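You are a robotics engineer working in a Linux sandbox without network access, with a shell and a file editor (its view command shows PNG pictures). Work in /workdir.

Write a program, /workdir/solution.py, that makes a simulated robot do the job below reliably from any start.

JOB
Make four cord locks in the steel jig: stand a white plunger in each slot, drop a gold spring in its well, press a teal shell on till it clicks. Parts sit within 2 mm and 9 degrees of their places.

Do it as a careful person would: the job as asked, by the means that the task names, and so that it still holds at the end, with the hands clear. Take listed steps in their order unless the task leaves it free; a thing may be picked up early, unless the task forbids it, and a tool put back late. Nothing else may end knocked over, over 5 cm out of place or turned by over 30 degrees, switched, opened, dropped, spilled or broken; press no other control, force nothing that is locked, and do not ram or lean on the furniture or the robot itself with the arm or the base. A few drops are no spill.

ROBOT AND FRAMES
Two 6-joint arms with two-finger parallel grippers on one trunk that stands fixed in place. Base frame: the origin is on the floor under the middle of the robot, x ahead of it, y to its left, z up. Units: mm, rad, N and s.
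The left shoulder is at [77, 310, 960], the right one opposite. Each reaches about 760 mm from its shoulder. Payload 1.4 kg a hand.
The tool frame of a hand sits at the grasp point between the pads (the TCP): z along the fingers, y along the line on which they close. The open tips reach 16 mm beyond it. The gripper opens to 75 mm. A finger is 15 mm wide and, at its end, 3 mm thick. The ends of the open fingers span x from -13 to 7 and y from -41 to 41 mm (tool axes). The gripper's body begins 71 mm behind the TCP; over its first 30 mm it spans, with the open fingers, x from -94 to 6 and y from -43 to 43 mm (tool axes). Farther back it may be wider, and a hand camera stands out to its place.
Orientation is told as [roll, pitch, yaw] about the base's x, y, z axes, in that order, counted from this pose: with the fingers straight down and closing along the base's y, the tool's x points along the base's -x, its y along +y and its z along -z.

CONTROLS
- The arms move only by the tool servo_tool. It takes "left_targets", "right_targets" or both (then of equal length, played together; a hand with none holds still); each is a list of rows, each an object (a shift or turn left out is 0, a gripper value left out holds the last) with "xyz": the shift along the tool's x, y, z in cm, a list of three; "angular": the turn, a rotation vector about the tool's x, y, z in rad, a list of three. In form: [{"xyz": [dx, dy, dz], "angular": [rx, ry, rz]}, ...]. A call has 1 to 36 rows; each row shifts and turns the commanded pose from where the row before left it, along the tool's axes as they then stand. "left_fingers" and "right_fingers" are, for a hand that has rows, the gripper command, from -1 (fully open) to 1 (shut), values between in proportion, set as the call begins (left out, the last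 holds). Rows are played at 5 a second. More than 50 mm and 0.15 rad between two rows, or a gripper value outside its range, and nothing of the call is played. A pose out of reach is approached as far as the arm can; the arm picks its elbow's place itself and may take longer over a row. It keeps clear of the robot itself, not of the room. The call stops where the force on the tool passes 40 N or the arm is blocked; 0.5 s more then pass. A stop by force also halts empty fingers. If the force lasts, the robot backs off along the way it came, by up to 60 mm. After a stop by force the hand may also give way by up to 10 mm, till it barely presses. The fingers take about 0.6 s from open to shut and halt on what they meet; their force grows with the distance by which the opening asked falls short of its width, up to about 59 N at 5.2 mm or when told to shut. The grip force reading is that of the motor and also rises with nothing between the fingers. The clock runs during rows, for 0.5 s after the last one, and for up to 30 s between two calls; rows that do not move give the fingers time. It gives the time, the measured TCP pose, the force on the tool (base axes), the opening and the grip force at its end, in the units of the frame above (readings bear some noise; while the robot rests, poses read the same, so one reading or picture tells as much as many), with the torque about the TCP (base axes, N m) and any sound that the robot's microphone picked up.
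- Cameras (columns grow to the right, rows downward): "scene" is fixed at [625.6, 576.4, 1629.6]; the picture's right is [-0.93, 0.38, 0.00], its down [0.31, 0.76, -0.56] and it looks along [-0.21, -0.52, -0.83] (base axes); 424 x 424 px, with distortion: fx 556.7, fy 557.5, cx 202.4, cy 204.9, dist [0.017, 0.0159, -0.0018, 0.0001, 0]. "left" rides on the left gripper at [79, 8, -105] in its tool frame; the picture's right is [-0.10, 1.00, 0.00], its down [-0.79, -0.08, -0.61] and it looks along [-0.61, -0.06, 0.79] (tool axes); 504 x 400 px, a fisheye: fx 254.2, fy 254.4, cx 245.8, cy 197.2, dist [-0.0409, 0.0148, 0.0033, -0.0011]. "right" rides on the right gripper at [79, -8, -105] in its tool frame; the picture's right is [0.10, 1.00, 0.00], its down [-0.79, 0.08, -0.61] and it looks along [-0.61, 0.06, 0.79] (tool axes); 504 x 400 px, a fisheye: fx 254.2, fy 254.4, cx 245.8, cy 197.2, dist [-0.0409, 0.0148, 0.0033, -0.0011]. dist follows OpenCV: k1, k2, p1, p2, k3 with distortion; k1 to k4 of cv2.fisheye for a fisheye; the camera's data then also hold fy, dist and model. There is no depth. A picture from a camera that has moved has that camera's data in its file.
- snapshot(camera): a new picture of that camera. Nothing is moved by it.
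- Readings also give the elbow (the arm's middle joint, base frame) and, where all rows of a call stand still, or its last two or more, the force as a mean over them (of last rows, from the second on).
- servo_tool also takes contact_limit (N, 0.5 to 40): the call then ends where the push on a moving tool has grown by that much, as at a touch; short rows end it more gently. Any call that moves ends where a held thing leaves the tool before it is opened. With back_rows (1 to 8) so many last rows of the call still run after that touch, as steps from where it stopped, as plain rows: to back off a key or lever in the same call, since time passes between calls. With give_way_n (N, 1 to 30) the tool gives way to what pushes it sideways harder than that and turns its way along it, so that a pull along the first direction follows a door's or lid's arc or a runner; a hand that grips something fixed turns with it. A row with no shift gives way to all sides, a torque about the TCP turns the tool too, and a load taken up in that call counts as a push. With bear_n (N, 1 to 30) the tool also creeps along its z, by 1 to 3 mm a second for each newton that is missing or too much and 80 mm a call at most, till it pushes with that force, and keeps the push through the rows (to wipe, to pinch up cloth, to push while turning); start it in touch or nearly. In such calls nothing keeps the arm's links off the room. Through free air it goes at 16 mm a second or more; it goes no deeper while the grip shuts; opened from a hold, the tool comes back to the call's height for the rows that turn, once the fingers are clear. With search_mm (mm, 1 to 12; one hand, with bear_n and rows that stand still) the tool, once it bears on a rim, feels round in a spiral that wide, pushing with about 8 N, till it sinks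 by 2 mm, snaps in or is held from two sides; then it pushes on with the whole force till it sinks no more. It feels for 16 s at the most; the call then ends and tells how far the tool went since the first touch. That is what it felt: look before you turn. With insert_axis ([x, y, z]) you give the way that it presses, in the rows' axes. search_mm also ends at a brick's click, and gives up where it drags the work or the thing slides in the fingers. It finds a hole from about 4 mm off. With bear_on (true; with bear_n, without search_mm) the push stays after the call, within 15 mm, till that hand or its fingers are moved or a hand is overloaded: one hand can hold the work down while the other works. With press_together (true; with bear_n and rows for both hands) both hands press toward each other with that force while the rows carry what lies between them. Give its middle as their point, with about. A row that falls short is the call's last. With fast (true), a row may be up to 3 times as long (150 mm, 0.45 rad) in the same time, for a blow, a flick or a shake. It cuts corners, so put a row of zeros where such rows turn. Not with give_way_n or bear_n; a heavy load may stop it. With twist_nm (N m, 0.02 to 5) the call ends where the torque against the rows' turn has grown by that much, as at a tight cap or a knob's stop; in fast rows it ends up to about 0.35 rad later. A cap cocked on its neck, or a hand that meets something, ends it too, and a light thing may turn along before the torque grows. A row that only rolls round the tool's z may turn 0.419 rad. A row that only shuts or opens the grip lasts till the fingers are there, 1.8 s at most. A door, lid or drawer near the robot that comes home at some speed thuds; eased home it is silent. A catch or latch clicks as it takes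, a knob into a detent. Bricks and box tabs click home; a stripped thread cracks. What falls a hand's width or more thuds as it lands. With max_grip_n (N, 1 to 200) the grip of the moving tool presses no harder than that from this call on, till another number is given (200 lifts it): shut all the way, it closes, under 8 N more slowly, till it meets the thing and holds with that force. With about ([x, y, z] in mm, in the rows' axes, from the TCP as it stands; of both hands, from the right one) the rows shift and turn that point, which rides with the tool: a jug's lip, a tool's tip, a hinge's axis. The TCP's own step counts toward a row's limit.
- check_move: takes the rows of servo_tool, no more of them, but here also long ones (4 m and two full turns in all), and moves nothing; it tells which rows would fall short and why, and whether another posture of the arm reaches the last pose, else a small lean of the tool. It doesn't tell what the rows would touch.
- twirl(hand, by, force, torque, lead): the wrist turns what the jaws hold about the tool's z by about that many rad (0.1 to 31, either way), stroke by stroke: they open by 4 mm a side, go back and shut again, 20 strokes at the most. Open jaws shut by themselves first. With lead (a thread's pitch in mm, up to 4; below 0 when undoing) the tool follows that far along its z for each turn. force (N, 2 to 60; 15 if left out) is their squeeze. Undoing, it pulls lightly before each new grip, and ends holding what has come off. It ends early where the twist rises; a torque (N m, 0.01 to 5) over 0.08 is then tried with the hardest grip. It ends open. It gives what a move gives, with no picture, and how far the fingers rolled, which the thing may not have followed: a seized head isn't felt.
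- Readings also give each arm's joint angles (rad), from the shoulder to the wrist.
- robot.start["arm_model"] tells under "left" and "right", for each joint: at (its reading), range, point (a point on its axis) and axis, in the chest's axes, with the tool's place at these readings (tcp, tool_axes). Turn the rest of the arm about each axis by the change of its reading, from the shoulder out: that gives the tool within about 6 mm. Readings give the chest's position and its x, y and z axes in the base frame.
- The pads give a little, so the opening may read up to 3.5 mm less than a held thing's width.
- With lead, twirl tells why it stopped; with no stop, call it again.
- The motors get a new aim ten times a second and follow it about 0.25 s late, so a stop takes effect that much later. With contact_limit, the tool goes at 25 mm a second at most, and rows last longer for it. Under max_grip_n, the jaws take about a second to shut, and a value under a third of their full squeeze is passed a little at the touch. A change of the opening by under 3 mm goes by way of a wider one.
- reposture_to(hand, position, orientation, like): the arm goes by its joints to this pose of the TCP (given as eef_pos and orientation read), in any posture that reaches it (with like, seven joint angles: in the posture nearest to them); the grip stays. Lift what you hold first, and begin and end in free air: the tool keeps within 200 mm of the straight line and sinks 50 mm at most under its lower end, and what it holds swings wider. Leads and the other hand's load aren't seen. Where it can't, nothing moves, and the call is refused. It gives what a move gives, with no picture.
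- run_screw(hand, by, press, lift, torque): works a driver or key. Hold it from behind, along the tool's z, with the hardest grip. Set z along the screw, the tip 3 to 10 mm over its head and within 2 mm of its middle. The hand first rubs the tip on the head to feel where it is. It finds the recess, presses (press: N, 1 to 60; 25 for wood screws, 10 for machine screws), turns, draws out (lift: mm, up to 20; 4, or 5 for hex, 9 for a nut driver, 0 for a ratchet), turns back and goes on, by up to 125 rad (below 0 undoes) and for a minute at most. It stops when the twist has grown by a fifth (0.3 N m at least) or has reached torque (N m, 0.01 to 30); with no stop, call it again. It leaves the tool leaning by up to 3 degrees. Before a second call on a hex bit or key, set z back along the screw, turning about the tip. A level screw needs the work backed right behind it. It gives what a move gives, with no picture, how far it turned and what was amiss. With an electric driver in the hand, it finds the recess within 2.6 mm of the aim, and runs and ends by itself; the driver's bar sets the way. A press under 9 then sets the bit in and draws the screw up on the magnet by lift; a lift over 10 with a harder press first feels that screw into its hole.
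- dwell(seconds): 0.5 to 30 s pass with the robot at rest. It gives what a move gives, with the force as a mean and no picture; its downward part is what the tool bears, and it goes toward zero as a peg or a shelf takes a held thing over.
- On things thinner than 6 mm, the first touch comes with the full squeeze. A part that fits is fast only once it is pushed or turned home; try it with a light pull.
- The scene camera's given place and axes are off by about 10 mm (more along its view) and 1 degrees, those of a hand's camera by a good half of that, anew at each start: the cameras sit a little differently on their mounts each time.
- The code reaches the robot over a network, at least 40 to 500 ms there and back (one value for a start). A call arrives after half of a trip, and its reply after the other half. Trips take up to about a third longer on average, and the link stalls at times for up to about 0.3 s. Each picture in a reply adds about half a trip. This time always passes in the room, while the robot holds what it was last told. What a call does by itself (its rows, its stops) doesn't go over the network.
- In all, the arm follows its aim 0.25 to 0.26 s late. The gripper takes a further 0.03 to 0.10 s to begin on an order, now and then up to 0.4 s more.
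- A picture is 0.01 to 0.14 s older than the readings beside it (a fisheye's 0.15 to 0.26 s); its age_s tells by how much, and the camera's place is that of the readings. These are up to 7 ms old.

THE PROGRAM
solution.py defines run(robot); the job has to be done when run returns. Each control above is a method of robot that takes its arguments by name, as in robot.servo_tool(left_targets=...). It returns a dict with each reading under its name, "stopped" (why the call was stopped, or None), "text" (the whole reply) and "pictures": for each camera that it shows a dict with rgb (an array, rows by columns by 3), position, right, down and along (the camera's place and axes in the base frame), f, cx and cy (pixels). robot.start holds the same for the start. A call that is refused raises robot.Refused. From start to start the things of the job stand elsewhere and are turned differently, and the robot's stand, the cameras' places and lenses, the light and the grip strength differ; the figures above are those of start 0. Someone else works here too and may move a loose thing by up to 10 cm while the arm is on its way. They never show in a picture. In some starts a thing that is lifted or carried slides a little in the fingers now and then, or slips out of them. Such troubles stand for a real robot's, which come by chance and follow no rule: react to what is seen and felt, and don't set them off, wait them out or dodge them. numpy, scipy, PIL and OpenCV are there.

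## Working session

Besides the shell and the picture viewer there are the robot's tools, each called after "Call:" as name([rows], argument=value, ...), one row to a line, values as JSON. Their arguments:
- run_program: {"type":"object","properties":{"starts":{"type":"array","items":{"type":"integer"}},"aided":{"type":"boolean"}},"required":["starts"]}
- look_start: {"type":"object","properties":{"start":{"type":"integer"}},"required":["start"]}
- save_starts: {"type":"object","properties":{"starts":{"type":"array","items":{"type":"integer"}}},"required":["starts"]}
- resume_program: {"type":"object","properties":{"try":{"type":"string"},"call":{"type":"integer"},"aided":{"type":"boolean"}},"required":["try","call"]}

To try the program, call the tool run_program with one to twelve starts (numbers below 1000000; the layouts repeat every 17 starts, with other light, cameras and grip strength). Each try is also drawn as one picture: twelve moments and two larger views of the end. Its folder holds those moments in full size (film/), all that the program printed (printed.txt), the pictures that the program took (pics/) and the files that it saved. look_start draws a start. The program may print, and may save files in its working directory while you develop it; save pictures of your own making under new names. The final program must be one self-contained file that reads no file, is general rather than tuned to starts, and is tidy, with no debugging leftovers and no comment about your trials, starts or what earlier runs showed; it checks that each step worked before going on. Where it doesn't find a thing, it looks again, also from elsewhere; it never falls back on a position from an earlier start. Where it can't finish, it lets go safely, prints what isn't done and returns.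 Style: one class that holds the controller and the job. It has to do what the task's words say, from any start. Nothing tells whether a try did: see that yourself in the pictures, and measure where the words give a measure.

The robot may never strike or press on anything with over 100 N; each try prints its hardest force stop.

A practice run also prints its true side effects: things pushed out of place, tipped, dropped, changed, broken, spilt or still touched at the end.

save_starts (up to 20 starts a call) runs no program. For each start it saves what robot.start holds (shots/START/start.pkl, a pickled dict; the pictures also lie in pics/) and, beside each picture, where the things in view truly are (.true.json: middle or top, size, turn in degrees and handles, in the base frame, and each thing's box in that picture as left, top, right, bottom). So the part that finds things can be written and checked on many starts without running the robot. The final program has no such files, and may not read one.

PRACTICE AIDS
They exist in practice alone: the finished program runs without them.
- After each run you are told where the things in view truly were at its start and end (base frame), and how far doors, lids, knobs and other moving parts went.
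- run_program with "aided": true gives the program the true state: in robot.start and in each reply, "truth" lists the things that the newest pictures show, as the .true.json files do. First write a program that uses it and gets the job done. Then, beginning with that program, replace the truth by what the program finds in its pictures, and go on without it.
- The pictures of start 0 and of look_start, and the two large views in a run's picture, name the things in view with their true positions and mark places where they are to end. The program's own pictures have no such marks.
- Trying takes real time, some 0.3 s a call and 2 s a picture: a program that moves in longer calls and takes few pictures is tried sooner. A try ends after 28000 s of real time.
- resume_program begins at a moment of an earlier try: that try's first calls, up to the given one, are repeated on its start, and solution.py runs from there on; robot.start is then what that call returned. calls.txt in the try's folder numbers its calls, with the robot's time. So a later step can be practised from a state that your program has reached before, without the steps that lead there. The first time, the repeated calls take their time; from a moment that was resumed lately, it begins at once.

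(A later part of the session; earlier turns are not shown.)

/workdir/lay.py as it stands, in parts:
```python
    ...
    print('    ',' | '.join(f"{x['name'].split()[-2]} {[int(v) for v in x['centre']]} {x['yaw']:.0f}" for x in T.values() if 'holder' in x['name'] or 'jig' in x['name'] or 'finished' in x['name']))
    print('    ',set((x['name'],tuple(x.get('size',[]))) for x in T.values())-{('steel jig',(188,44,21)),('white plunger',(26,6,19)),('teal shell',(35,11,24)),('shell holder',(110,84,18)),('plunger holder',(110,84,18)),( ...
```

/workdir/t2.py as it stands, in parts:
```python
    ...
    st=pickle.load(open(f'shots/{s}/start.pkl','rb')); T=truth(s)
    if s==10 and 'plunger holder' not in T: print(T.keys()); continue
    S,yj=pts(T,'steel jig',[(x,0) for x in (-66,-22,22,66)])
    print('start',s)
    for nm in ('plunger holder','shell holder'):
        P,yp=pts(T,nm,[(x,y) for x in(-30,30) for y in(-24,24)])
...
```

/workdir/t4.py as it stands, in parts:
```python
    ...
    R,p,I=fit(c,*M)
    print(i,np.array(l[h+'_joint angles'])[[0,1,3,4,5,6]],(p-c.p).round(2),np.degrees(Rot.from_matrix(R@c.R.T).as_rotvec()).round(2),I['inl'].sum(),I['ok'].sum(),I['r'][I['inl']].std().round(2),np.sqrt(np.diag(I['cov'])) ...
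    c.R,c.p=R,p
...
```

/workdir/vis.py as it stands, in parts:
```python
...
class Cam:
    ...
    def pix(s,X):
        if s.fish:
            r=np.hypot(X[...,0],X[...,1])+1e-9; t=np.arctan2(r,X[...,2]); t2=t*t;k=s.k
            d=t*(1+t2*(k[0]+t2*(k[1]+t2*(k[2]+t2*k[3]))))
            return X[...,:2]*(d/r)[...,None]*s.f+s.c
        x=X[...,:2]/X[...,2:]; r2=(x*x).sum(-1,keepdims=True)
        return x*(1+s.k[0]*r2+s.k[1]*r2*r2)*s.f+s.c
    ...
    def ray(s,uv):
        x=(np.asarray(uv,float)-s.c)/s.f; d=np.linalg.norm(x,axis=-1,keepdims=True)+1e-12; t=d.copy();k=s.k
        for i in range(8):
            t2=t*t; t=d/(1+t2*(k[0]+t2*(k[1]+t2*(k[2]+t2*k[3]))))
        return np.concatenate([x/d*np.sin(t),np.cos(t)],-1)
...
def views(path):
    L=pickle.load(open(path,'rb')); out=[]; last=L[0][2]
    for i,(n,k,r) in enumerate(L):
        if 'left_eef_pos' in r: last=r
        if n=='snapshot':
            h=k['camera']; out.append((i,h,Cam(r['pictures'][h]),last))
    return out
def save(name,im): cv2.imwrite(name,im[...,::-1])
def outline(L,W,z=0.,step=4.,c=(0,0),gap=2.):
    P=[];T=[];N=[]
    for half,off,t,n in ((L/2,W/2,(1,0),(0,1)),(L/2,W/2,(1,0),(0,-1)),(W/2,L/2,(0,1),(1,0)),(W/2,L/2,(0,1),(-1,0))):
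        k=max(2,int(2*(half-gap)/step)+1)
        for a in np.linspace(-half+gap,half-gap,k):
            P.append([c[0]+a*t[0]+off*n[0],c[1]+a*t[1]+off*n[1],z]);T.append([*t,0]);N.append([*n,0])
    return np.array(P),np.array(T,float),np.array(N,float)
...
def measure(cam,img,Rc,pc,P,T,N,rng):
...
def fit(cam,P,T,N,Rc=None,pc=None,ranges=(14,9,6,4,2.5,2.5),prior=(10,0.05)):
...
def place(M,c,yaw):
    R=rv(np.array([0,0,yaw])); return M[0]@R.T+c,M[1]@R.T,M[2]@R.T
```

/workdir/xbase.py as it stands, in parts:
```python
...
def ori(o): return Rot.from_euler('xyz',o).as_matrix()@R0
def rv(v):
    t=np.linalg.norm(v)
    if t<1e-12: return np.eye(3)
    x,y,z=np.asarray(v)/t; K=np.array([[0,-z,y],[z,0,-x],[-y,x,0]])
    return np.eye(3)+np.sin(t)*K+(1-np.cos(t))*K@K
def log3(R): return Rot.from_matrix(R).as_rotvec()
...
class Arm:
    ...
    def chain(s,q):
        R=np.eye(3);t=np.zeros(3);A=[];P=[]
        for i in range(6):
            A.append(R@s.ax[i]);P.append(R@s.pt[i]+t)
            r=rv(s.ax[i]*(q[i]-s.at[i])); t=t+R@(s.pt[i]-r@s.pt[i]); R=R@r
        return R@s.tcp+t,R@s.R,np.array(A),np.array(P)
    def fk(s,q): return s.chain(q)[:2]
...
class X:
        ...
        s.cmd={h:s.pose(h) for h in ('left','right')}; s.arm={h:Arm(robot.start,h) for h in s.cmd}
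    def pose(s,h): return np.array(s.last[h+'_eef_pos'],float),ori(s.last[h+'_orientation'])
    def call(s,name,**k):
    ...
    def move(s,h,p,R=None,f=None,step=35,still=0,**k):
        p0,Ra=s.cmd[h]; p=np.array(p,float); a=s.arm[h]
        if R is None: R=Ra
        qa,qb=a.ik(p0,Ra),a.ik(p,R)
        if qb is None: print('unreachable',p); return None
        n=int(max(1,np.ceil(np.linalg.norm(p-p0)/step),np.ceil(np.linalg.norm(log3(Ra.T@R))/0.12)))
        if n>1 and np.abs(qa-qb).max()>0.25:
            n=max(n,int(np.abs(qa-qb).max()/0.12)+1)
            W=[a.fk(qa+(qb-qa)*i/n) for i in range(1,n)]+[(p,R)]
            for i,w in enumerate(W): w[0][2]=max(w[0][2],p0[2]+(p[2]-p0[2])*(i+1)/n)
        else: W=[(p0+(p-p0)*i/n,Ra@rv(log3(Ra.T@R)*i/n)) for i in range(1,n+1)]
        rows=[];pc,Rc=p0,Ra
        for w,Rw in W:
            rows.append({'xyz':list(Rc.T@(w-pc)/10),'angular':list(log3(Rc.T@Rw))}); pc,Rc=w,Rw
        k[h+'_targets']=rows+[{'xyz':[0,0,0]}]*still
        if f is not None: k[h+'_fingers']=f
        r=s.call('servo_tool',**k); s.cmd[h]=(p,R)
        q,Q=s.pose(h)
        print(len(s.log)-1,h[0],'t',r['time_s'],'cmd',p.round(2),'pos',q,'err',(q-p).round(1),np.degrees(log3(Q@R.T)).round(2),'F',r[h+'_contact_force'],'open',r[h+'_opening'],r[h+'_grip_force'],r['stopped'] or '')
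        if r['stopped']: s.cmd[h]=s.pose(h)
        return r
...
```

View /workdir/pics/m.png

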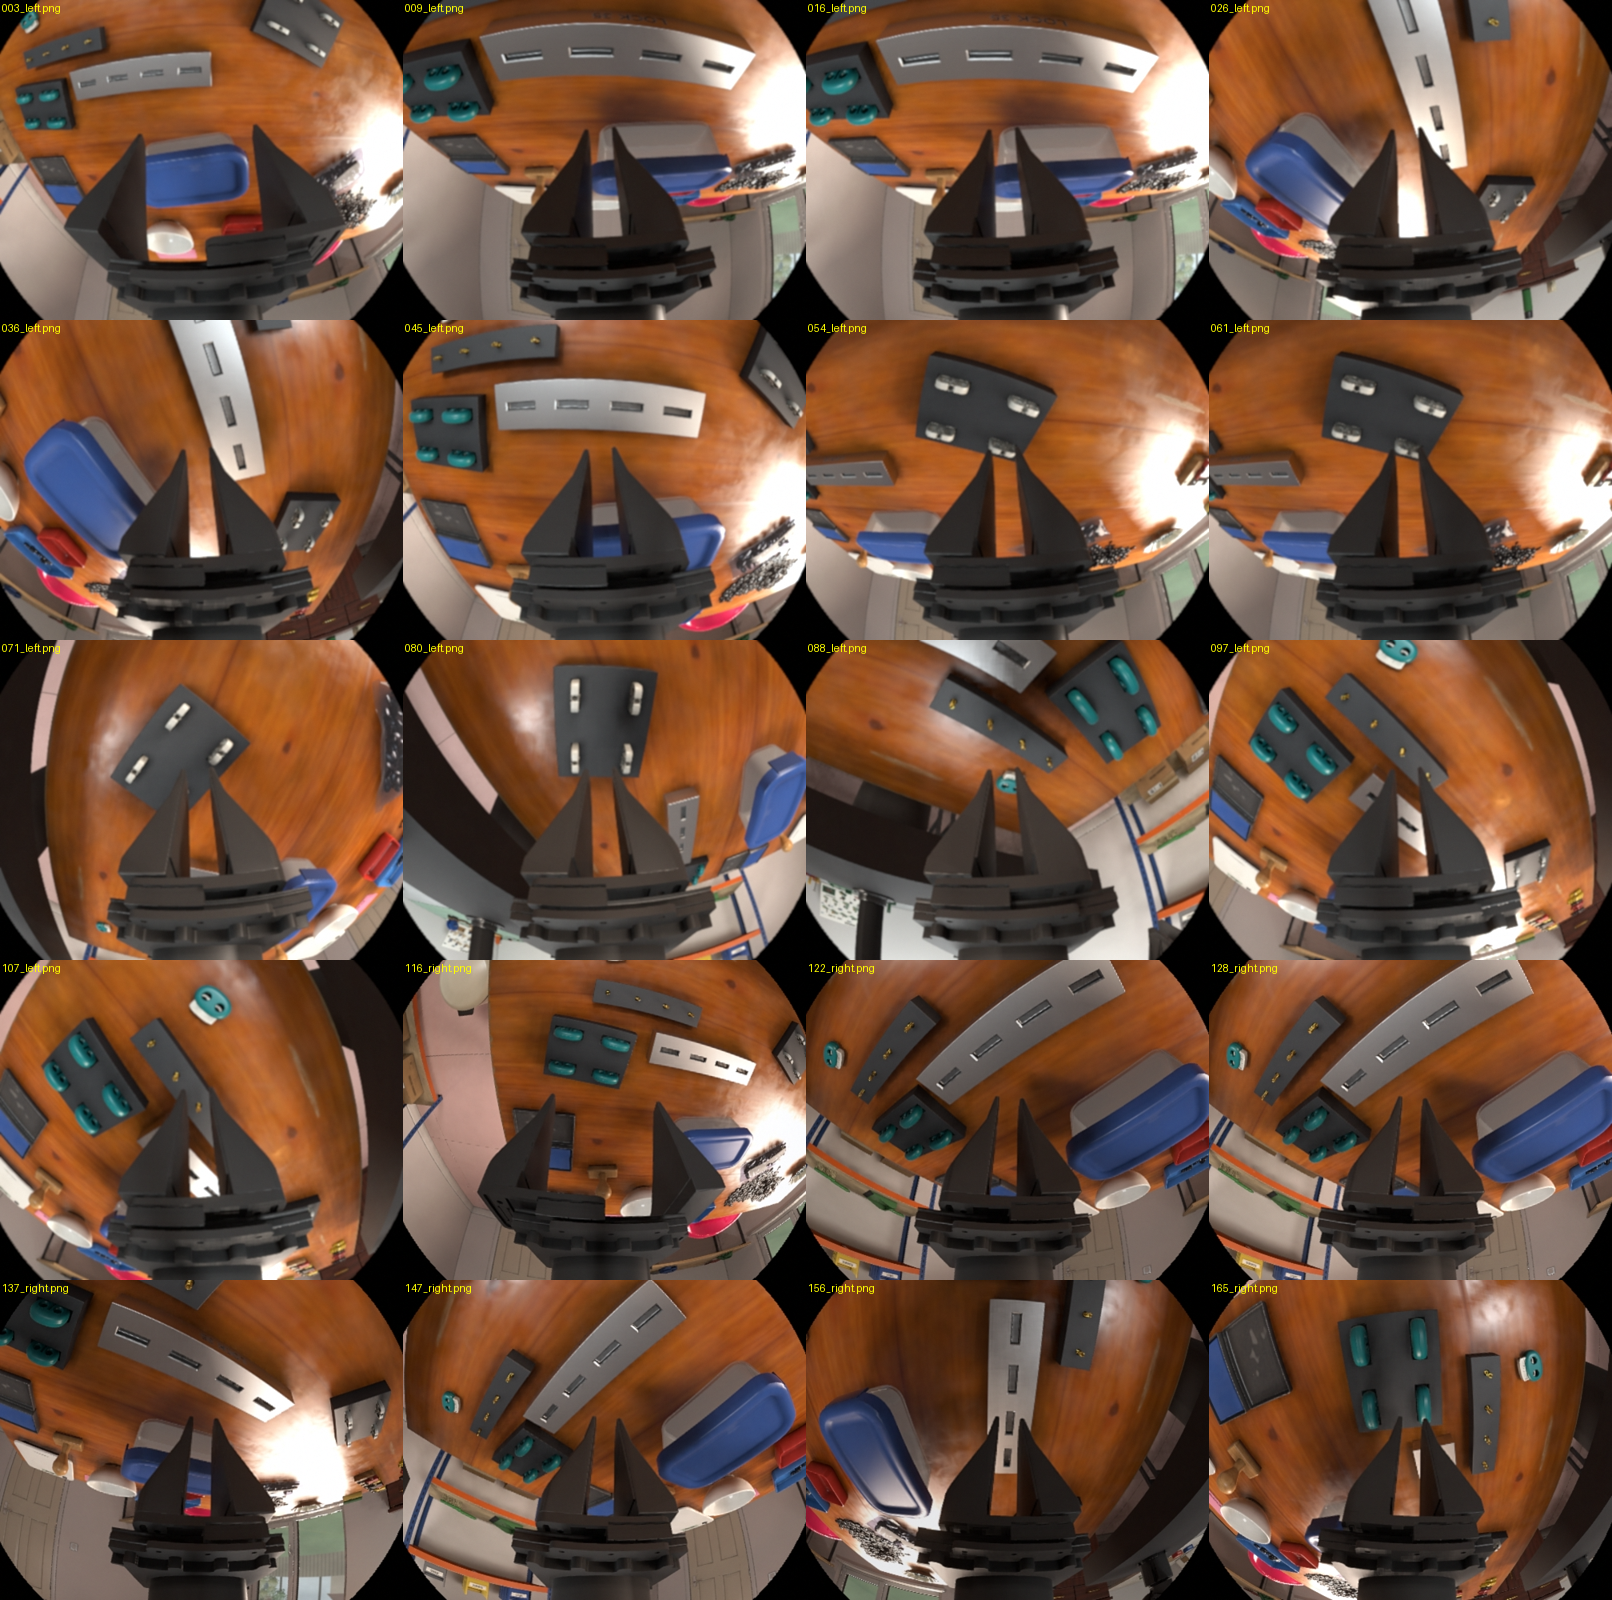

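```bash
cd /workdir; cat > t5.py <<'E'
from vis import *
from xbase import Arm, log3
import sys
np.set_printoptions(suppress=True,linewidth=200)
path=sys.argv[1]
L=pickle.load(open(path,'rb')); st=L[0][2]; T={t['name']:t for t in st['truth']}
V=views(path)
SZ={'steel jig':(188,44,760.6),'plunger holder':(110,84,758),'shell holder':(110,84,758),'spring holder':(140,30,758)}
names=list(SZ); O0=np.array([[*T[n]['centre'][:2],np.radians(T[n]['yaw'])] for n in names])
MOD=[outline(*SZ[n][:2],z=SZ[n][2]) for n in names]
def tau(a,q):
    p,R,A,P=a.chain(q); pts=[(P[2],1.5,2),(P[3],1.0,3),(p+R@[-44,0,-120],1.0,6)]
    return np.array([sum(m*np.cross(c-P[j],[0,0,-1])@A[j] for c,m,k in pts if k>j) for j in range(6)])/100
def campose(a,v,th):
    i,h,c,l=v; q=np.array(l[h+'_joint angles'])[[0,1,3,4,5,6]]
    pr,Rr=np.array(l[h+'_eef_pos']),ori(l[h+'_orientation'])
    p0,R0=a.fk(q); p1,R1=a.fk(q+th[6:12]+np.r_[0,th[12:16],0]*tau(a,q))
    D=R1@R0.T; Rt=D@Rr; pt=p1+D@(pr-p0)
    return Rt@rv(th[3:6])@Rr.T@c.R, pt+Rt@(Rr.T@(c.p-pr)+th[:3])
def gmask(c,l,h,uv):
    w=l[h+'_opening']*0.95; u=np.abs(uv[:,0]-252); v=uv[:,1]
    return (v>285)&(u<150)|((v>160)&(u>w-20)&(u<w+25+(v-160)*0.6))
out={}
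for h in ('left','right'):
    a=Arm(st,h); W=[v for v in V if v[1]==h]; n=len(W)
    sig=np.r_[[5]*3,[.01]*3,[.03]*6,[.02]*4,[.5,.5,.008]*4,[1.0,1,1,.007,.007,.007]*n]
    x=np.zeros(len(sig)); meas={}
    def pose(x,k):
        R,p=campose(a,W[k],x[:16]); d=x[28+6*k:34+6*k]; r=rv(d[3:]); piv=p+R[:,2]*130
        return r@R,piv+r@(p-piv)+d[:3]
    def pts(x):
        O=O0+x[16:28].reshape(4,3); M=[place(m,[*o[:2],0],o[2]) for m,o in zip(MOD,O)]
        return [np.vstack([m[i] for m in M]) for i in range(3)]
    def res(x,k):
        R,p=pose(x,k); m,nn,ok=meas[k]; return ((W[k][2].pix((pts(x)[0]-p)@R)-m)*nn).sum(1)
    def lin(k,sc):
        idx=np.r_[np.arange(28),28+6*k+np.arange(6)]; r=res(x,k); J=np.zeros((len(r),len(x)))
        for j in idx:
            e=np.zeros(len(x)); e[j]=sig[j]*1e-3; J[:,j]=(res(x+e,k)-r)/e[j]
        w=meas[k][2]/(1+(r/sc)**2)**2/0.6**2
        return J.T@(w[:,None]*J),J.T@(w*r)
    def meas_k(k,rng):
        c=W[k][2]; R,p=pose(x,k); P=pts(x); m,nn,ok,b=measure(c,c.rgb.astype(np.float32),R,p,*P,rng)
        meas[k]=(m,nn,ok&~gmask(c,W[k][3],h,m)&(np.linalg.norm(P[0]-p,axis=1)<330))
    A=np.diag(1/sig**2); 
    for k in range(n):
        xp=x.copy()
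        for rng in (16,10,6,4,2.5):
            meas_k(k,rng)
            for it in range(2):
                H,g=lin(k,rng/3/(1+it)); x=x-np.linalg.solve(A+H,g+A@(x-xp))
        A=A+H
    for it in range(3):
        A=np.diag(1/sig**2); G=A@x
        for k in range(n):
            meas_k(k,2.5); H,g=lin(k,0.4); A=A+H; G=G+g
        x=x-np.linalg.solve(A,G)
    sd=np.sqrt(np.diag(np.linalg.inv(A)))
    print(h,'mount',x[:3].round(2),np.degrees(x[3:6]).round(2),'dq',np.degrees(x[6:12]).round(2),'c',np.degrees(x[12:16]).round(2))
    print('   sd',sd[:3].round(2),np.degrees(sd[3:16]).round(2)); print('obj',x[16:28].round(2))
    for k in range(n):
        r=res(x,k); ok=meas[k][2]; inl=ok&(np.abs(r)<0.8); d=x[28+6*k:34+6*k]
        print(W[k][0],ok.sum(),inl.sum(),r[inl].std().round(2),r[inl].mean().round(2),d[:3].round(2),np.degrees(d[3:]).round(2),'tau',tau(a,np.array(W[k][3][h+'_joint angles'])[[0,1,3,4,5,6]]).round(1))
        out[W[k][0]]=(*pose(x,k),O0+x[16:28].reshape(4,3))
    out[h]=x[:16]
pickle.dump(out,open(path.replace('log.pkl','fit.pkl'),'wb'))
E
time python3 t5.py runs/006_start3/log.pkl
```

```text
left mount [-7.15 -2.58  4.3 ] [-0.3   0.21 -0.16] dq [ 1.12 -1.85 -1.85 -1.78  1.16  2.35] c [0.08 0.69 2.06 1.68]
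   sd [0.38 1.12 1.26] [0.1  0.12 0.53 0.07 0.4  0.55 0.28 0.1  0.54 0.03 0.13 0.36 0.71]
obj [-1.17  0.05 -0.01  1.16 -0.35 -0.01  0.48 -0.73 -0.01  1.11  0.56 -0.01]
3 175 85 0.36 0.02 [-2.46 -1.04 -2.17] [-0.25  0.8  -2.16] tau [ 0.   9.7  5.  -0.   0.   0. ]
5 177 94 0.41 0.12 [-2.44 -1.3  -2.11] [-0.36  0.71 -2.15] tau [ 0.   9.7  5.  -0.   0.   0. ]
8 86 46 0.41 -0.01 [-2.43 -2.07 -5.24] [ 1.19  0.45 -2.03] tau [ 0.   9.8  4.7  0.4 -0.1  0. ]
11 90 35 0.39 -0.03 [-1.17 -1.74 -4.41] [ 0.63 -0.14 -1.67] tau [ 0.   9.8  4.7  0.4 -0.1  0. ]
14 110 36 0.47 0.15 [-1.29 -1.08 -4.34] [ 0.71 -0.36 -1.95] tau [ 0.   9.8  4.7  0.4 -0.1  0. ]
18 152 74 0.37 -0.04 [-0.47 -1.42 -4.08] [ 1.36  0.34 -1.8 ] tau [ 0.   9.9  4.8  0.4 -0.1  0. ]
22 116 114 0.15 0.05 [-0.92  2.48  0.38] [-0.2  -0.29  1.06] tau [ 0.  10.2  4.5 -0.1 -0.1  0. ]
26 155 59 0.44 0.06 [-3.78 -0.61  0.87] [ 0.39  0.48 -1.72] tau [ 0.  12.4  4.7 -0.2  0.  -0. ]
30 124 113 0.18 -0.01 [-0.55  1.63  1.13] [ 0.03 -0.35  0.83] tau [ 0.   9.5  4.4  0.   0.  -0. ]
34 113 107 0.19 0.03 [-1.47  1.04  0.3 ] [-0.08 -0.24  0.95] tau [ 0.   8.9  4.3 -0.  -0.1  0. ]
38 224 192 0.28 -0.01 [-0.07  0.64 -0.3 ] [-0.04 -0.4   0.8 ] tau [ 0.  12.4  4.8 -0.2  0.  -0. ]
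42 188 171 0.18 -0.02 [0.48 0.33 0.84] [-0.44 -0.68  1.06] tau [ 0.   9.2  4.5  0.1 -0.2  0. ]
46 94 34 0.44 0.01 [ 1.89 -0.13  0.24] [ 1.31 -0.03 -1.63] tau [ 0.   5.   4.1  0.2 -0.   0. ]
49 150 148 0.25 -0.07 [1.87 2.85 1.9 ] [-0.22 -0.36  0.97] tau [ 0.   5.   4.1  0.2 -0.   0. ]
52 150 148 0.28 -0.11 [1.8  3.6  1.97] [-0.24 -0.47  1.14] tau [ 0.   5.   4.1  0.2 -0.   0. ]
56 113 108 0.24 0.04 [0.55 3.59 1.07] [-0.07 -0.37  1.29] tau [ 0.   5.2  3.9  0.1 -0.1  0. ]
60 68 62 0.29 0.03 [-2.    0.85 -1.5 ] [0.26 0.18 0.75] tau [ 0.   7.4  3.7 -0.2 -0.1 -0. ]
64 73 64 0.23 -0.0 [-1.24 -0.39 -0.67] [0.15 0.05 0.54] tau [ 0.   6.8  3.9 -0.1 -0.  -0. ]
68 119 114 0.29 -0.05 [-1.73  0.44  1.86] [-0.36  0.05  0.98] tau [0.  4.5 4.  0.  0.1 0. ]
72 150 130 0.22 0.07 [0.95 1.03 3.59] [-0.29 -0.47  0.86] tau [ 0.  11.   4.8  0.   0.1  0. ]
75 184 169 0.18 0.06 [-0.32 -2.14  1.61] [-0.48 -0.25  0.76] tau [ 0.  11.   4.8  0.   0.1  0. ]
78 187 168 0.17 0.08 [ 1.01 -1.68  1.62] [-0.69 -0.1   0.94] tau [ 0.  11.   4.8  0.   0.1  0. ]
82 170 156 0.18 -0.04 [2.33 0.18 1.25] [-0.34 -0.64  0.95] tau [ 0.  10.1  4.6  0.   0.  -0. ]
86 151 142 0.25 -0.02 [ 1.63 -3.05  2.89] [-0.52 -0.28  0.91] tau [ 0.  11.2  4.8  0.1  0.2  0. ]
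90 138 123 0.17 -0.02 [1.64 0.34 1.6 ] [-0.2  -0.52  0.92] tau [ 0.  10.2  4.5  0.   0.1 -0. ]
94 203 180 0.23 0.01 [ 1.86 -0.44  1.44] [-0.59 -0.82  0.96] tau [ 0.  10.7  4.7 -0.  -0.   0. ]
right mount [ 4.38 -5.3  -4.38] [ 0.07 -0.55 -0.08] dq [-0.3  -0.61  0.19 -0.58 -0.27 -2.03] c [0.07 0.05 0.86 0.66]
   sd [0.34 1.22 1.33] [0.1  0.1  0.53 0.06 0.39 0.6  0.28 0.1  0.54 0.03 0.14 0.39 0.77]
obj [-0.3   0.54  0.    0.47 -0.01  0.   -0.   -0.34  0.01 -0.42 -0.18  0.  ]
98 251 251 0.17 0.05 [-0.82  1.08  1.5 ] [0.62 0.03 0.15] tau [0.  9.8 5.  0.  0.  0. ]
100 252 252 0.18 0.06 [-0.12  0.79  1.24] [ 0.51 -0.11  0.06] tau [ 0.   9.8  5.  -0.   0.  -0. ]
103 260 243 0.17 -0.0 [ 0.19 -1.3   0.59] [-0.   -0.03 -0.16] tau [ 0.  11.9  4.8  0.  -0.1  0. ]
106 256 239 0.16 -0.01 [-1.05 -0.26 -0.32] [-0.16 -0.11 -0.03] tau [ 0.  11.9  4.8 -0.  -0.1  0. ]
109 258 243 0.15 -0.01 [-0.07 -1.28 -0.13] [-0.07 -0.06 -0.17] tau [ 0.  11.9  4.8  0.  -0.1  0. ]
113 162 158 0.13 0.07 [-0.21 -0.37  0.42] [0.04 0.07 0.16] tau [ 0.  10.9  4.6  0.1  0.1 -0. ]
117 229 197 0.26 -0.05 [ 0.65 -0.33 -1.12] [-0.   -0.07  0.42] tau [ 0.  10.8  5.   0.4 -0.1  0. ]
121 227 211 0.19 0.01 [-0.12 -0.21  0.5 ] [-0.14 -0.04 -0.02] tau [ 0.  11.7  4.7 -0.   0.1 -0. ]
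125 222 211 0.14 -0.02 [-0.84  0.34  0.47] [-0.1   0.04 -0.04] tau [ 0.  12.1  4.9 -0.  -0.1  0. ]
129 109 109 0.14 0.05 [ 0.97 -0.98 -0.59] [-0.1  -0.42  0.01] tau [ 0.  12.3  5.1  0.2  0.   0. ]
133 109 109 0.18 0.06 [-0.23 -0.28 -1.04] [-0.12 -0.12 -0.03] tau [ 0.  12.9  5.  -0.  -0.  -0. ]
137 224 205 0.24 0.0 [ 0.42  0.03 -1.23] [-0.77 -0.15  0.17] tau [ 0.  11.6  4.8  0.   0.   0. ]
141 148 148 0.22 0.05 [-0.09  1.04 -0.1 ] [ 0.21 -0.18 -0.02] tau [ 0.  10.8  4.5 -0.1 -0.  -0. ]
144 151 150 0.15 0.02 [ 0.21  0.6  -0.37] [ 0.08 -0.17 -0.1 ] tau [ 0.  10.8  4.5 -0.1 -0.  -0. ]
147 150 149 0.19 0.04 [ 0.76 -0.17 -0.57] [ 0.17 -0.15 -0.26] tau [ 0.  10.9  4.5 -0.1 -0.  -0. ]
151 116 107 0.2 0.03 [0.22 1.47 0.72] [ 0.21 -0.29  0.35] tau [ 0.   8.4  4.5  0.3 -0.2  0. ]
155 157 152 0.24 -0.03 [0.14 0.65 1.57] [ 0.31 -0.21  0.07] tau [ 0.   8.9  4.5  0.  -0.   0. ]
159 135 133 0.16 0.02 [ 0.41 -0.59  0.34] [ 0.05 -0.17 -0.33] tau [0.  9.8 4.5 0.  0.  0. ]
163 247 247 0.17 0.07 [1.66 0.98 2.15] [ 0.42 -0.29 -0.26] tau [ 0.  12.6  4.6 -0.3  0.  -0. ]
167 142 138 0.24 0.08 [-0.72 -0.02 -0.62] [-0.18 -0.17  0.05] tau [0.  9.1 4.4 0.1 0.  0. ]
170 140 130 0.21 0.09 [-0.73 -0.03 -0.94] [-0.28 -0.28  0.13] tau [0.  9.1 4.4 0.1 0.  0. ]
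173 140 129 0.2 0.06 [-0.02 -1.   -1.54] [-0.29 -0.19 -0.11] tau [0.  9.1 4.4 0.1 0.  0. ]
177 191 168 0.17 -0.06 [-0.02 -0.78 -0.04] [-0.41  0.3  -0.37] tau [ 0.   9.   4.1 -0.2 -0.2  0. ]
181 152 136 0.19 0.04 [-0.01  0.19 -0.56] [-0.37  0.15  0.25] tau [0.  8.  4.3 0.2 0.1 0. ]
185 186 184 0.18 -0.01 [ 0.88 -0.1   0.07] [-0.13 -0.17 -0.09] tau [ 0.   8.2  4.2  0.  -0.   0. ]
189 238 225 0.18 0.0 [-0.49  0.48 -0.73] [-0.39 -0.14  0.02] tau [ 0.   9.9  4.6  0.  -0.   0. ]
real	0m34.633s
user	1m7.619s
sys	0m0.296s
```

```bash
cd /workdir; cat > t6.py <<'E'
from vis import *
V={v[0]:v for v in views('runs/006_start3/log.pkl')}; F=pickle.load(open('runs/006_start3/fit.pkl','rb'))
ims=[]
for k,u in ((98,190),(98,320),(100,252),(113,252),(117,252),(125,252),(141,252),(151,252)):
    i,h,c,l=V[k]; th=F[h]; pr,Rr=np.array(l[h+'_eef_pos']),ori(l[h+'_orientation'])
    Rc=rv(th[3:6])@Rr.T@c.R; pc=Rr.T@(c.p-pr)+th[:3]
    x0,y0=u-40,150; im=cv2.resize(c.rgb[y0:y0+80,x0:x0+80],None,fx=5,fy=5,interpolation=cv2.INTER_CUBIC)
    im=(255*(im/255.)**0.6).astype(np.uint8)
    w=l[h+'_opening']/2
    for sg in (-1,1):
        for P,col in (([0,sg*w,0],(255,0,0)),([0,sg*w,16],(0,255,0)),([7,sg*w,16],(0,255,255)),([7,sg*w,0],(255,255,0))):
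            q=(c.pix((np.array(P)-pc)@Rc)-[x0,y0]+0.5)*5; cv2.circle(im,tuple(q.astype(int)),2,col,-1)
    ims.append(im)
save('pics/m.png',np.vstack([np.hstack(ims[i:i+4]) for i in (0,4)]))
E
python3 t6.py; python3 -c "
from PIL import Image
W=Image.open('pics/m.png'); W2=Image.new('RGB',(1600,1300)); W2.paste(W,(0,0))
W2.paste(Image.open('runs/004_start1/pics/054_right.png').crop((370,200,490,320)).resize((500,500),Image.BICUBIC).point(lambda v:255*(v/255)**.5),(0,800))
W2.paste(Image.open('shots/14/pics/000_scene.png').crop((0,70,140,210)).resize((500,500),Image.BICUBIC).point(lambda v:255*(v/255)**.5),(500,800))
W2.paste(Image.open('shots/5/pics/000_scene.png').crop((90,100,220,230)).resize((500,500),Image.BICUBIC).point(lambda v:255*(v/255)**.5),(1000,800))
W2.save('pics/m.png')"
```

```text
(no output)
```

View /workdir/pics/m.png

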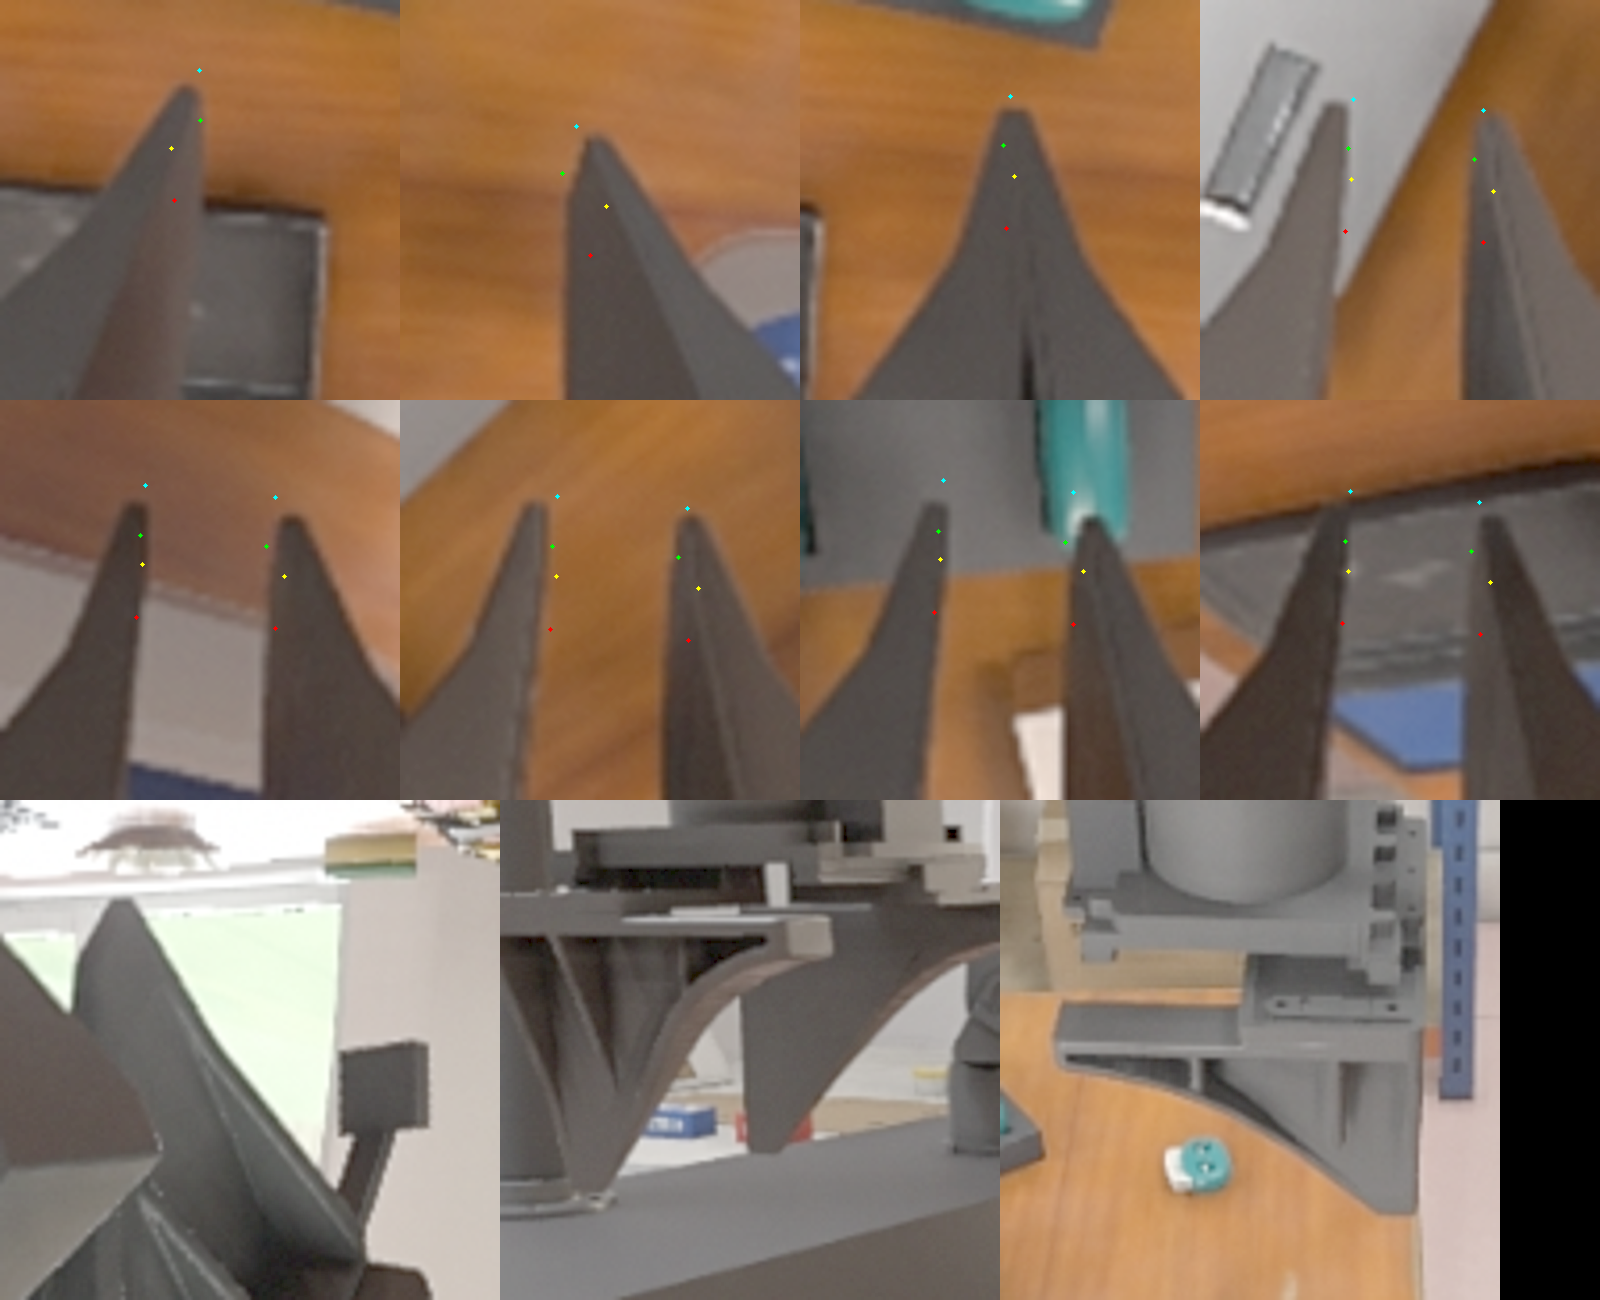

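```bash
cd /workdir; cat > t7.py <<'E'
from vis import *
np.set_printoptions(suppress=True,linewidth=200)
VV=views('runs/006_start3/log.pkl'); V={v[0]:v for v in VV}; F=pickle.load(open('runs/006_start3/fit.pkl','rb'))
for i,h,c,l in VV[::3]:
    pr,Rr=np.array(l[h+'_eef_pos']),ori(l[h+'_orientation']); print(i,(Rr.T@(c.p-pr)).round(2),(Rr.T@c.R).T.ravel().round(4))
st=pickle.load(open('shots/3/start.pkl','rb'))
for s in range(3):
  st=pickle.load(open(f'shots/{s}/start.pkl','rb'))
  for h in('left','right'):
    c=Cam(st['pictures'][h]); pr,Rr=np.array(st[h+'_eef_pos']),ori(st[h+'_orientation']); print(h,(Rr.T@(c.p-pr)).round(2),(Rr.T@c.R).T.ravel().round(4))
pc0=Rr.T@(c.p-pr); Rc0=Rr.T@c.R; th=F['right']; Rc=rv(th[3:6])@Rc0; pc=pc0+th[:3]
for k in (100,98):
  i,h,c,l=V[k]; im=c.rgb.astype(float); w=l[h+'_opening']/2
  g=np.linalg.norm(ndi.gaussian_filter(im,(0.5,0.8,0),order=(0,1,0)),axis=2)
  for v in range(168,290,5):
    out=[]
    for sg in (-1,1):
        row=im[v].sum(1); cols=np.arange(504); dark=(im[v,:,0]-im[v,:,2]<25)&(row<200)
        u0=int(c.pix((np.array([7,sg*w,0])-pc)@Rc)[0]); cand=cols[dark&(np.abs(cols-u0)<(v-150)*0.8)&(sg*(cols-250)>-8)]
        if len(cand)==0: continue
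        u=cand.max() if sg>0 else cand.min(); u=u-2+np.argmax(g[v,u-2:u+3]); a,b,cc=g[v,u-1:u+2]; uu=u+0.5*(a-cc)/(a-2*b+cc)
        r=Rc@c.ray(np.array([uu,v])); P=pc+r*(7-pc[0])/r[0]; out.append(f'{P[1]-sg*w:6.2f} {P[2]:6.1f}')
    print(k,v,out)
E
python3 t7.py
```

```text
3 [  79.51    7.73 -105.16] [-0.096   0.9954 -0.0012 -0.7867 -0.0766 -0.6125 -0.6098 -0.0578  0.7905]
11 [  79.25    7.86 -105.35] [-0.0969  0.9953 -0.0026 -0.7866 -0.0782 -0.6125 -0.6098 -0.0573  0.7905]
22 [  79.31    7.92 -105.26] [-0.0962  0.9954 -0.0009 -0.7867 -0.0766 -0.6126 -0.6098 -0.0582  0.7904]
34 [  78.97    8.03 -105.21] [-0.0966  0.9953 -0.0005 -0.7863 -0.0766 -0.613  -0.6102 -0.0589  0.7901]
46 [  79.23    7.72 -105.06] [-0.0956  0.9954 -0.0029 -0.7874 -0.0774 -0.6115 -0.6089 -0.0562  0.7912]
56 [  79.06    8.19 -104.96] [-0.0973  0.9953 -0.0005 -0.7856 -0.0771 -0.6139 -0.611  -0.0593  0.7894]
68 [  79.25    7.65 -105.21] [-0.0964  0.9953  0.0001 -0.7877 -0.0762 -0.6113 -0.6085 -0.059   0.7914]
78 [  78.58    7.75 -105.48] [-0.0959  0.9954  0.0014 -0.7904 -0.0752 -0.608  -0.6051 -0.0594  0.794 ]
90 [  79.91    7.93 -104.72] [-0.0972  0.9953 -0.0025 -0.7858 -0.0783 -0.6135 -0.6108 -0.0577  0.7897]
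100 [  79.92   -6.93 -105.15] [ 0.0991  0.9951 -0.0013 -0.7866  0.0775 -0.6126 -0.6095  0.0617  0.7904]
109 [  80.33   -7.83 -105.31] [ 0.1008  0.9949 -0.0014 -0.7875  0.079  -0.6113 -0.608   0.0627  0.7914]
121 [  80.09   -7.93 -104.88] [ 0.0998  0.995  -0.0015 -0.7871  0.078  -0.6118 -0.6086  0.0622  0.791 ]
133 [  78.68   -6.58 -104.8 ] [ 0.098   0.9952  0.0008 -0.786   0.0779 -0.6133 -0.6104  0.0594  0.7899]
144 [  78.74   -6.88 -104.92] [ 0.0985  0.9951  0.0007 -0.7857  0.0782 -0.6137 -0.6107  0.0599  0.7896]
155 [  79.98   -7.66 -104.79] [ 0.0976  0.9952 -0.0006 -0.7877  0.0769 -0.6112 -0.6082  0.0601  0.7915]
167 [  78.72   -7.02 -104.69] [ 0.099   0.9951 -0.001  -0.7859  0.0776 -0.6135 -0.6104  0.0616  0.7897]
177 [  80.1    -8.19 -104.87] [ 0.0988  0.9951 -0.0023 -0.7875  0.0768 -0.6115 -0.6083  0.0622  0.7913]
189 [  79.76   -6.85 -104.98] [ 0.0986  0.9951 -0.0012 -0.7867  0.0772 -0.6124 -0.6093  0.0613  0.7905]
left [  79.38    8.04 -105.27] [-0.0965  0.9953  0.0001 -0.787  -0.0762 -0.6122 -0.6094 -0.0591  0.7907]
right [  78.68   -7.39 -104.88] [ 0.0981  0.9952  0.0013 -0.7867  0.0784 -0.6124 -0.6095  0.0591  0.7906]
left [  79.43    7.84 -105.34] [-0.0979  0.9952  0.0019 -0.7879 -0.0764 -0.611  -0.608  -0.0613  0.7916]
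right [  79.44   -6.36 -105.37] [ 0.0968  0.9953  0.001  -0.7879  0.0772 -0.6109 -0.6081  0.0584  0.7917]
left [  78.92    7.44 -105.33] [-0.0953  0.9955 -0.0009 -0.7874 -0.0759 -0.6117 -0.609  -0.0576  0.7911]
right [  80.12   -7.94 -105.18] [ 0.0985  0.9951  0.0003 -0.7869  0.0781 -0.6121 -0.6092  0.06    0.7908]
100 168 []
100 173 [' -2.88   11.5', '  1.17   12.2']
100 178 [' -3.89    6.3', '  2.06    7.2']
100 183 [' -4.64    1.4', '  2.84    2.5']
100 188 [' -5.43   -3.2', '  3.76   -1.9']
100 193 [' -6.33   -7.6', '  4.42   -6.1']
100 198 [' -7.08  -11.7', '  5.20  -10.2']
100 203 ['-20.79  -17.3', '  6.15  -14.0']
100 208 ['-21.84  -21.1', '  7.65  -17.6']
100 213 ['-24.64  -24.9', '  9.11  -21.0']
100 218 ['-24.36  -28.2', ' 10.41  -24.3']
100 223 ['-28.01  -31.8', ' 11.87  -27.5']
100 228 ['-28.29  -34.9', ' 13.20  -30.6']
100 233 ['-28.57  -37.9', ' 14.48  -33.6']
100 238 ['-20.75  -39.8', ' 15.61  -36.5']
100 243 ['-20.47  -42.5', ' 16.78  -39.3']
100 248 ['-20.37  -45.1', ' 34.12  -41.6']
100 253 ['-21.60  -47.8', ' 32.27  -44.4']
100 258 ['-35.99  -52.3', ' 20.20  -47.4']
100 263 ['-23.58  -53.0', ' 21.40  -50.0']
100 268 ['-23.96  -55.4', ' 22.30  -52.5']
100 273 ['-24.15  -57.7', ' 23.42  -54.9']
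100 278 ['-24.09  -59.9', ' 23.57  -57.4']
100 283 ['-24.23  -62.1', ' 23.55  -59.7']
100 288 ['-24.67  -64.3', ' 23.57  -62.0']
98 168 []
98 173 [' -4.61    6.0']
98 178 [' -5.45    0.9', '  3.19   13.8']
98 183 [' -6.06   -3.8', '  3.69    8.6']
98 188 ['-14.68   -9.3', '  4.41    3.7']
98 193 ['-16.09  -13.7', '  5.47   -0.8']
98 198 ['-16.82  -17.8', '  6.20   -5.3']
98 203 ['-18.14  -21.9', '  7.02   -9.5']
98 208 ['-16.48  -25.3', '  8.16  -13.5']
98 213 ['-16.86  -28.9', ' 27.49  -15.8']
98 218 ['-15.65  -32.1', ' 14.87  -20.8']
98 223 ['-17.00  -35.5', ' 12.73  -24.6']
98 228 ['-19.12  -39.0', ' 14.24  -28.1']
98 233 ['-19.60  -42.1', ' 15.91  -31.6']
98 238 ['-20.97  -45.3', ' 17.25  -34.9']
98 243 ['-22.29  -48.4', ' 18.69  -38.2']
98 248 ['-23.17  -51.3', ' 20.04  -41.4']
98 253 ['-23.66  -54.1', ' 21.42  -44.6']
98 258 ['-23.86  -56.8', ' 22.76  -47.7']
98 263 ['-23.88  -59.4', ' 24.08  -50.7']
98 268 ['-23.88  -61.8', ' 25.31  -53.7']
98 273 ['-23.86  -64.3', ' 25.66  -56.7']
98 278 ['-23.85  -66.7', ' 25.67  -59.5']
98 283 ['-23.85  -69.0', ' 25.61  -62.2']
98 288 ['-23.88  -71.3', ' 36.73  -66.3']
```

```bash
cd /workdir; cat > t8.py <<'E'
from vis import *
from xbase import Arm,log3
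np.set_printoptions(suppress=True,linewidth=200)
for run in ('006_start3','006_start8'):
  VV=views(f'runs/{run}/log.pkl'); st=pickle.load(open(f'runs/{run}/log.pkl','rb'))[0][2]
  for hh in ('left','right'):
    A=[];b=[];B=[];E=[];a=Arm(st,hh)
    for i,h,c,l in VV:
        if h!=hh: continue
        pr,Rr=np.array(l[h+'_eef_pos']),ori(l[h+'_orientation']); A.append(np.hstack([Rr,np.eye(3)])); b.append(c.p-pr)
        p,R=a.fk(np.array(l[h+'_joint angles'])[[0,1,3,4,5,6]]); E.append(np.r_[pr-p,1000*log3(Rr@R.T)])
    A=np.vstack(A);b=np.hstack(b); x=np.linalg.lstsq(A,b,rcond=None)[0]; r=(A@x-b).reshape(-1,3); print(x.round(2),r.std(0).round(2),np.abs(r).max(0).round(2),'fk',np.mean(E,0).round(2),np.std(E,0).round(2))
E
python3 t8.py
```

```text
[  79.19    7.74 -104.81   -0.25    0.02    0.18] [0.18 0.24 0.33] [0.39 0.79 0.98] fk [-0.03  0.05 -0.    0.13  0.13 -0.07] [0.22 0.22 0.19 0.86 1.09 1.18]
[  79.19   -7.71 -104.8    -0.72    0.63    0.05] [0.2  0.18 0.25] [0.41 0.45 0.51] fk [ 0.   -0.06  0.14 -0.12  0.13 -0.49] [0.28 0.22 0.22 0.93 0.96 1.01]
[  79.3     7.7  -104.52   -0.06   -0.05    0.5 ] [0.18 0.2  0.3 ] [0.43 0.38 0.59] fk [ 0.11 -0.05 -0.05 -0.07  0.14 -0.3 ] [0.25 0.32 0.33 0.99 0.75 0.91]
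[  79.27   -7.77 -104.68   -0.75   -0.45    0.18] [0.18 0.14 0.26] [0.46 0.32 0.79] fk [ 0.02  0.03 -0.06  0.03  0.32  0.08] [0.25 0.33 0.29 0.96 0.73 0.9 ]
```

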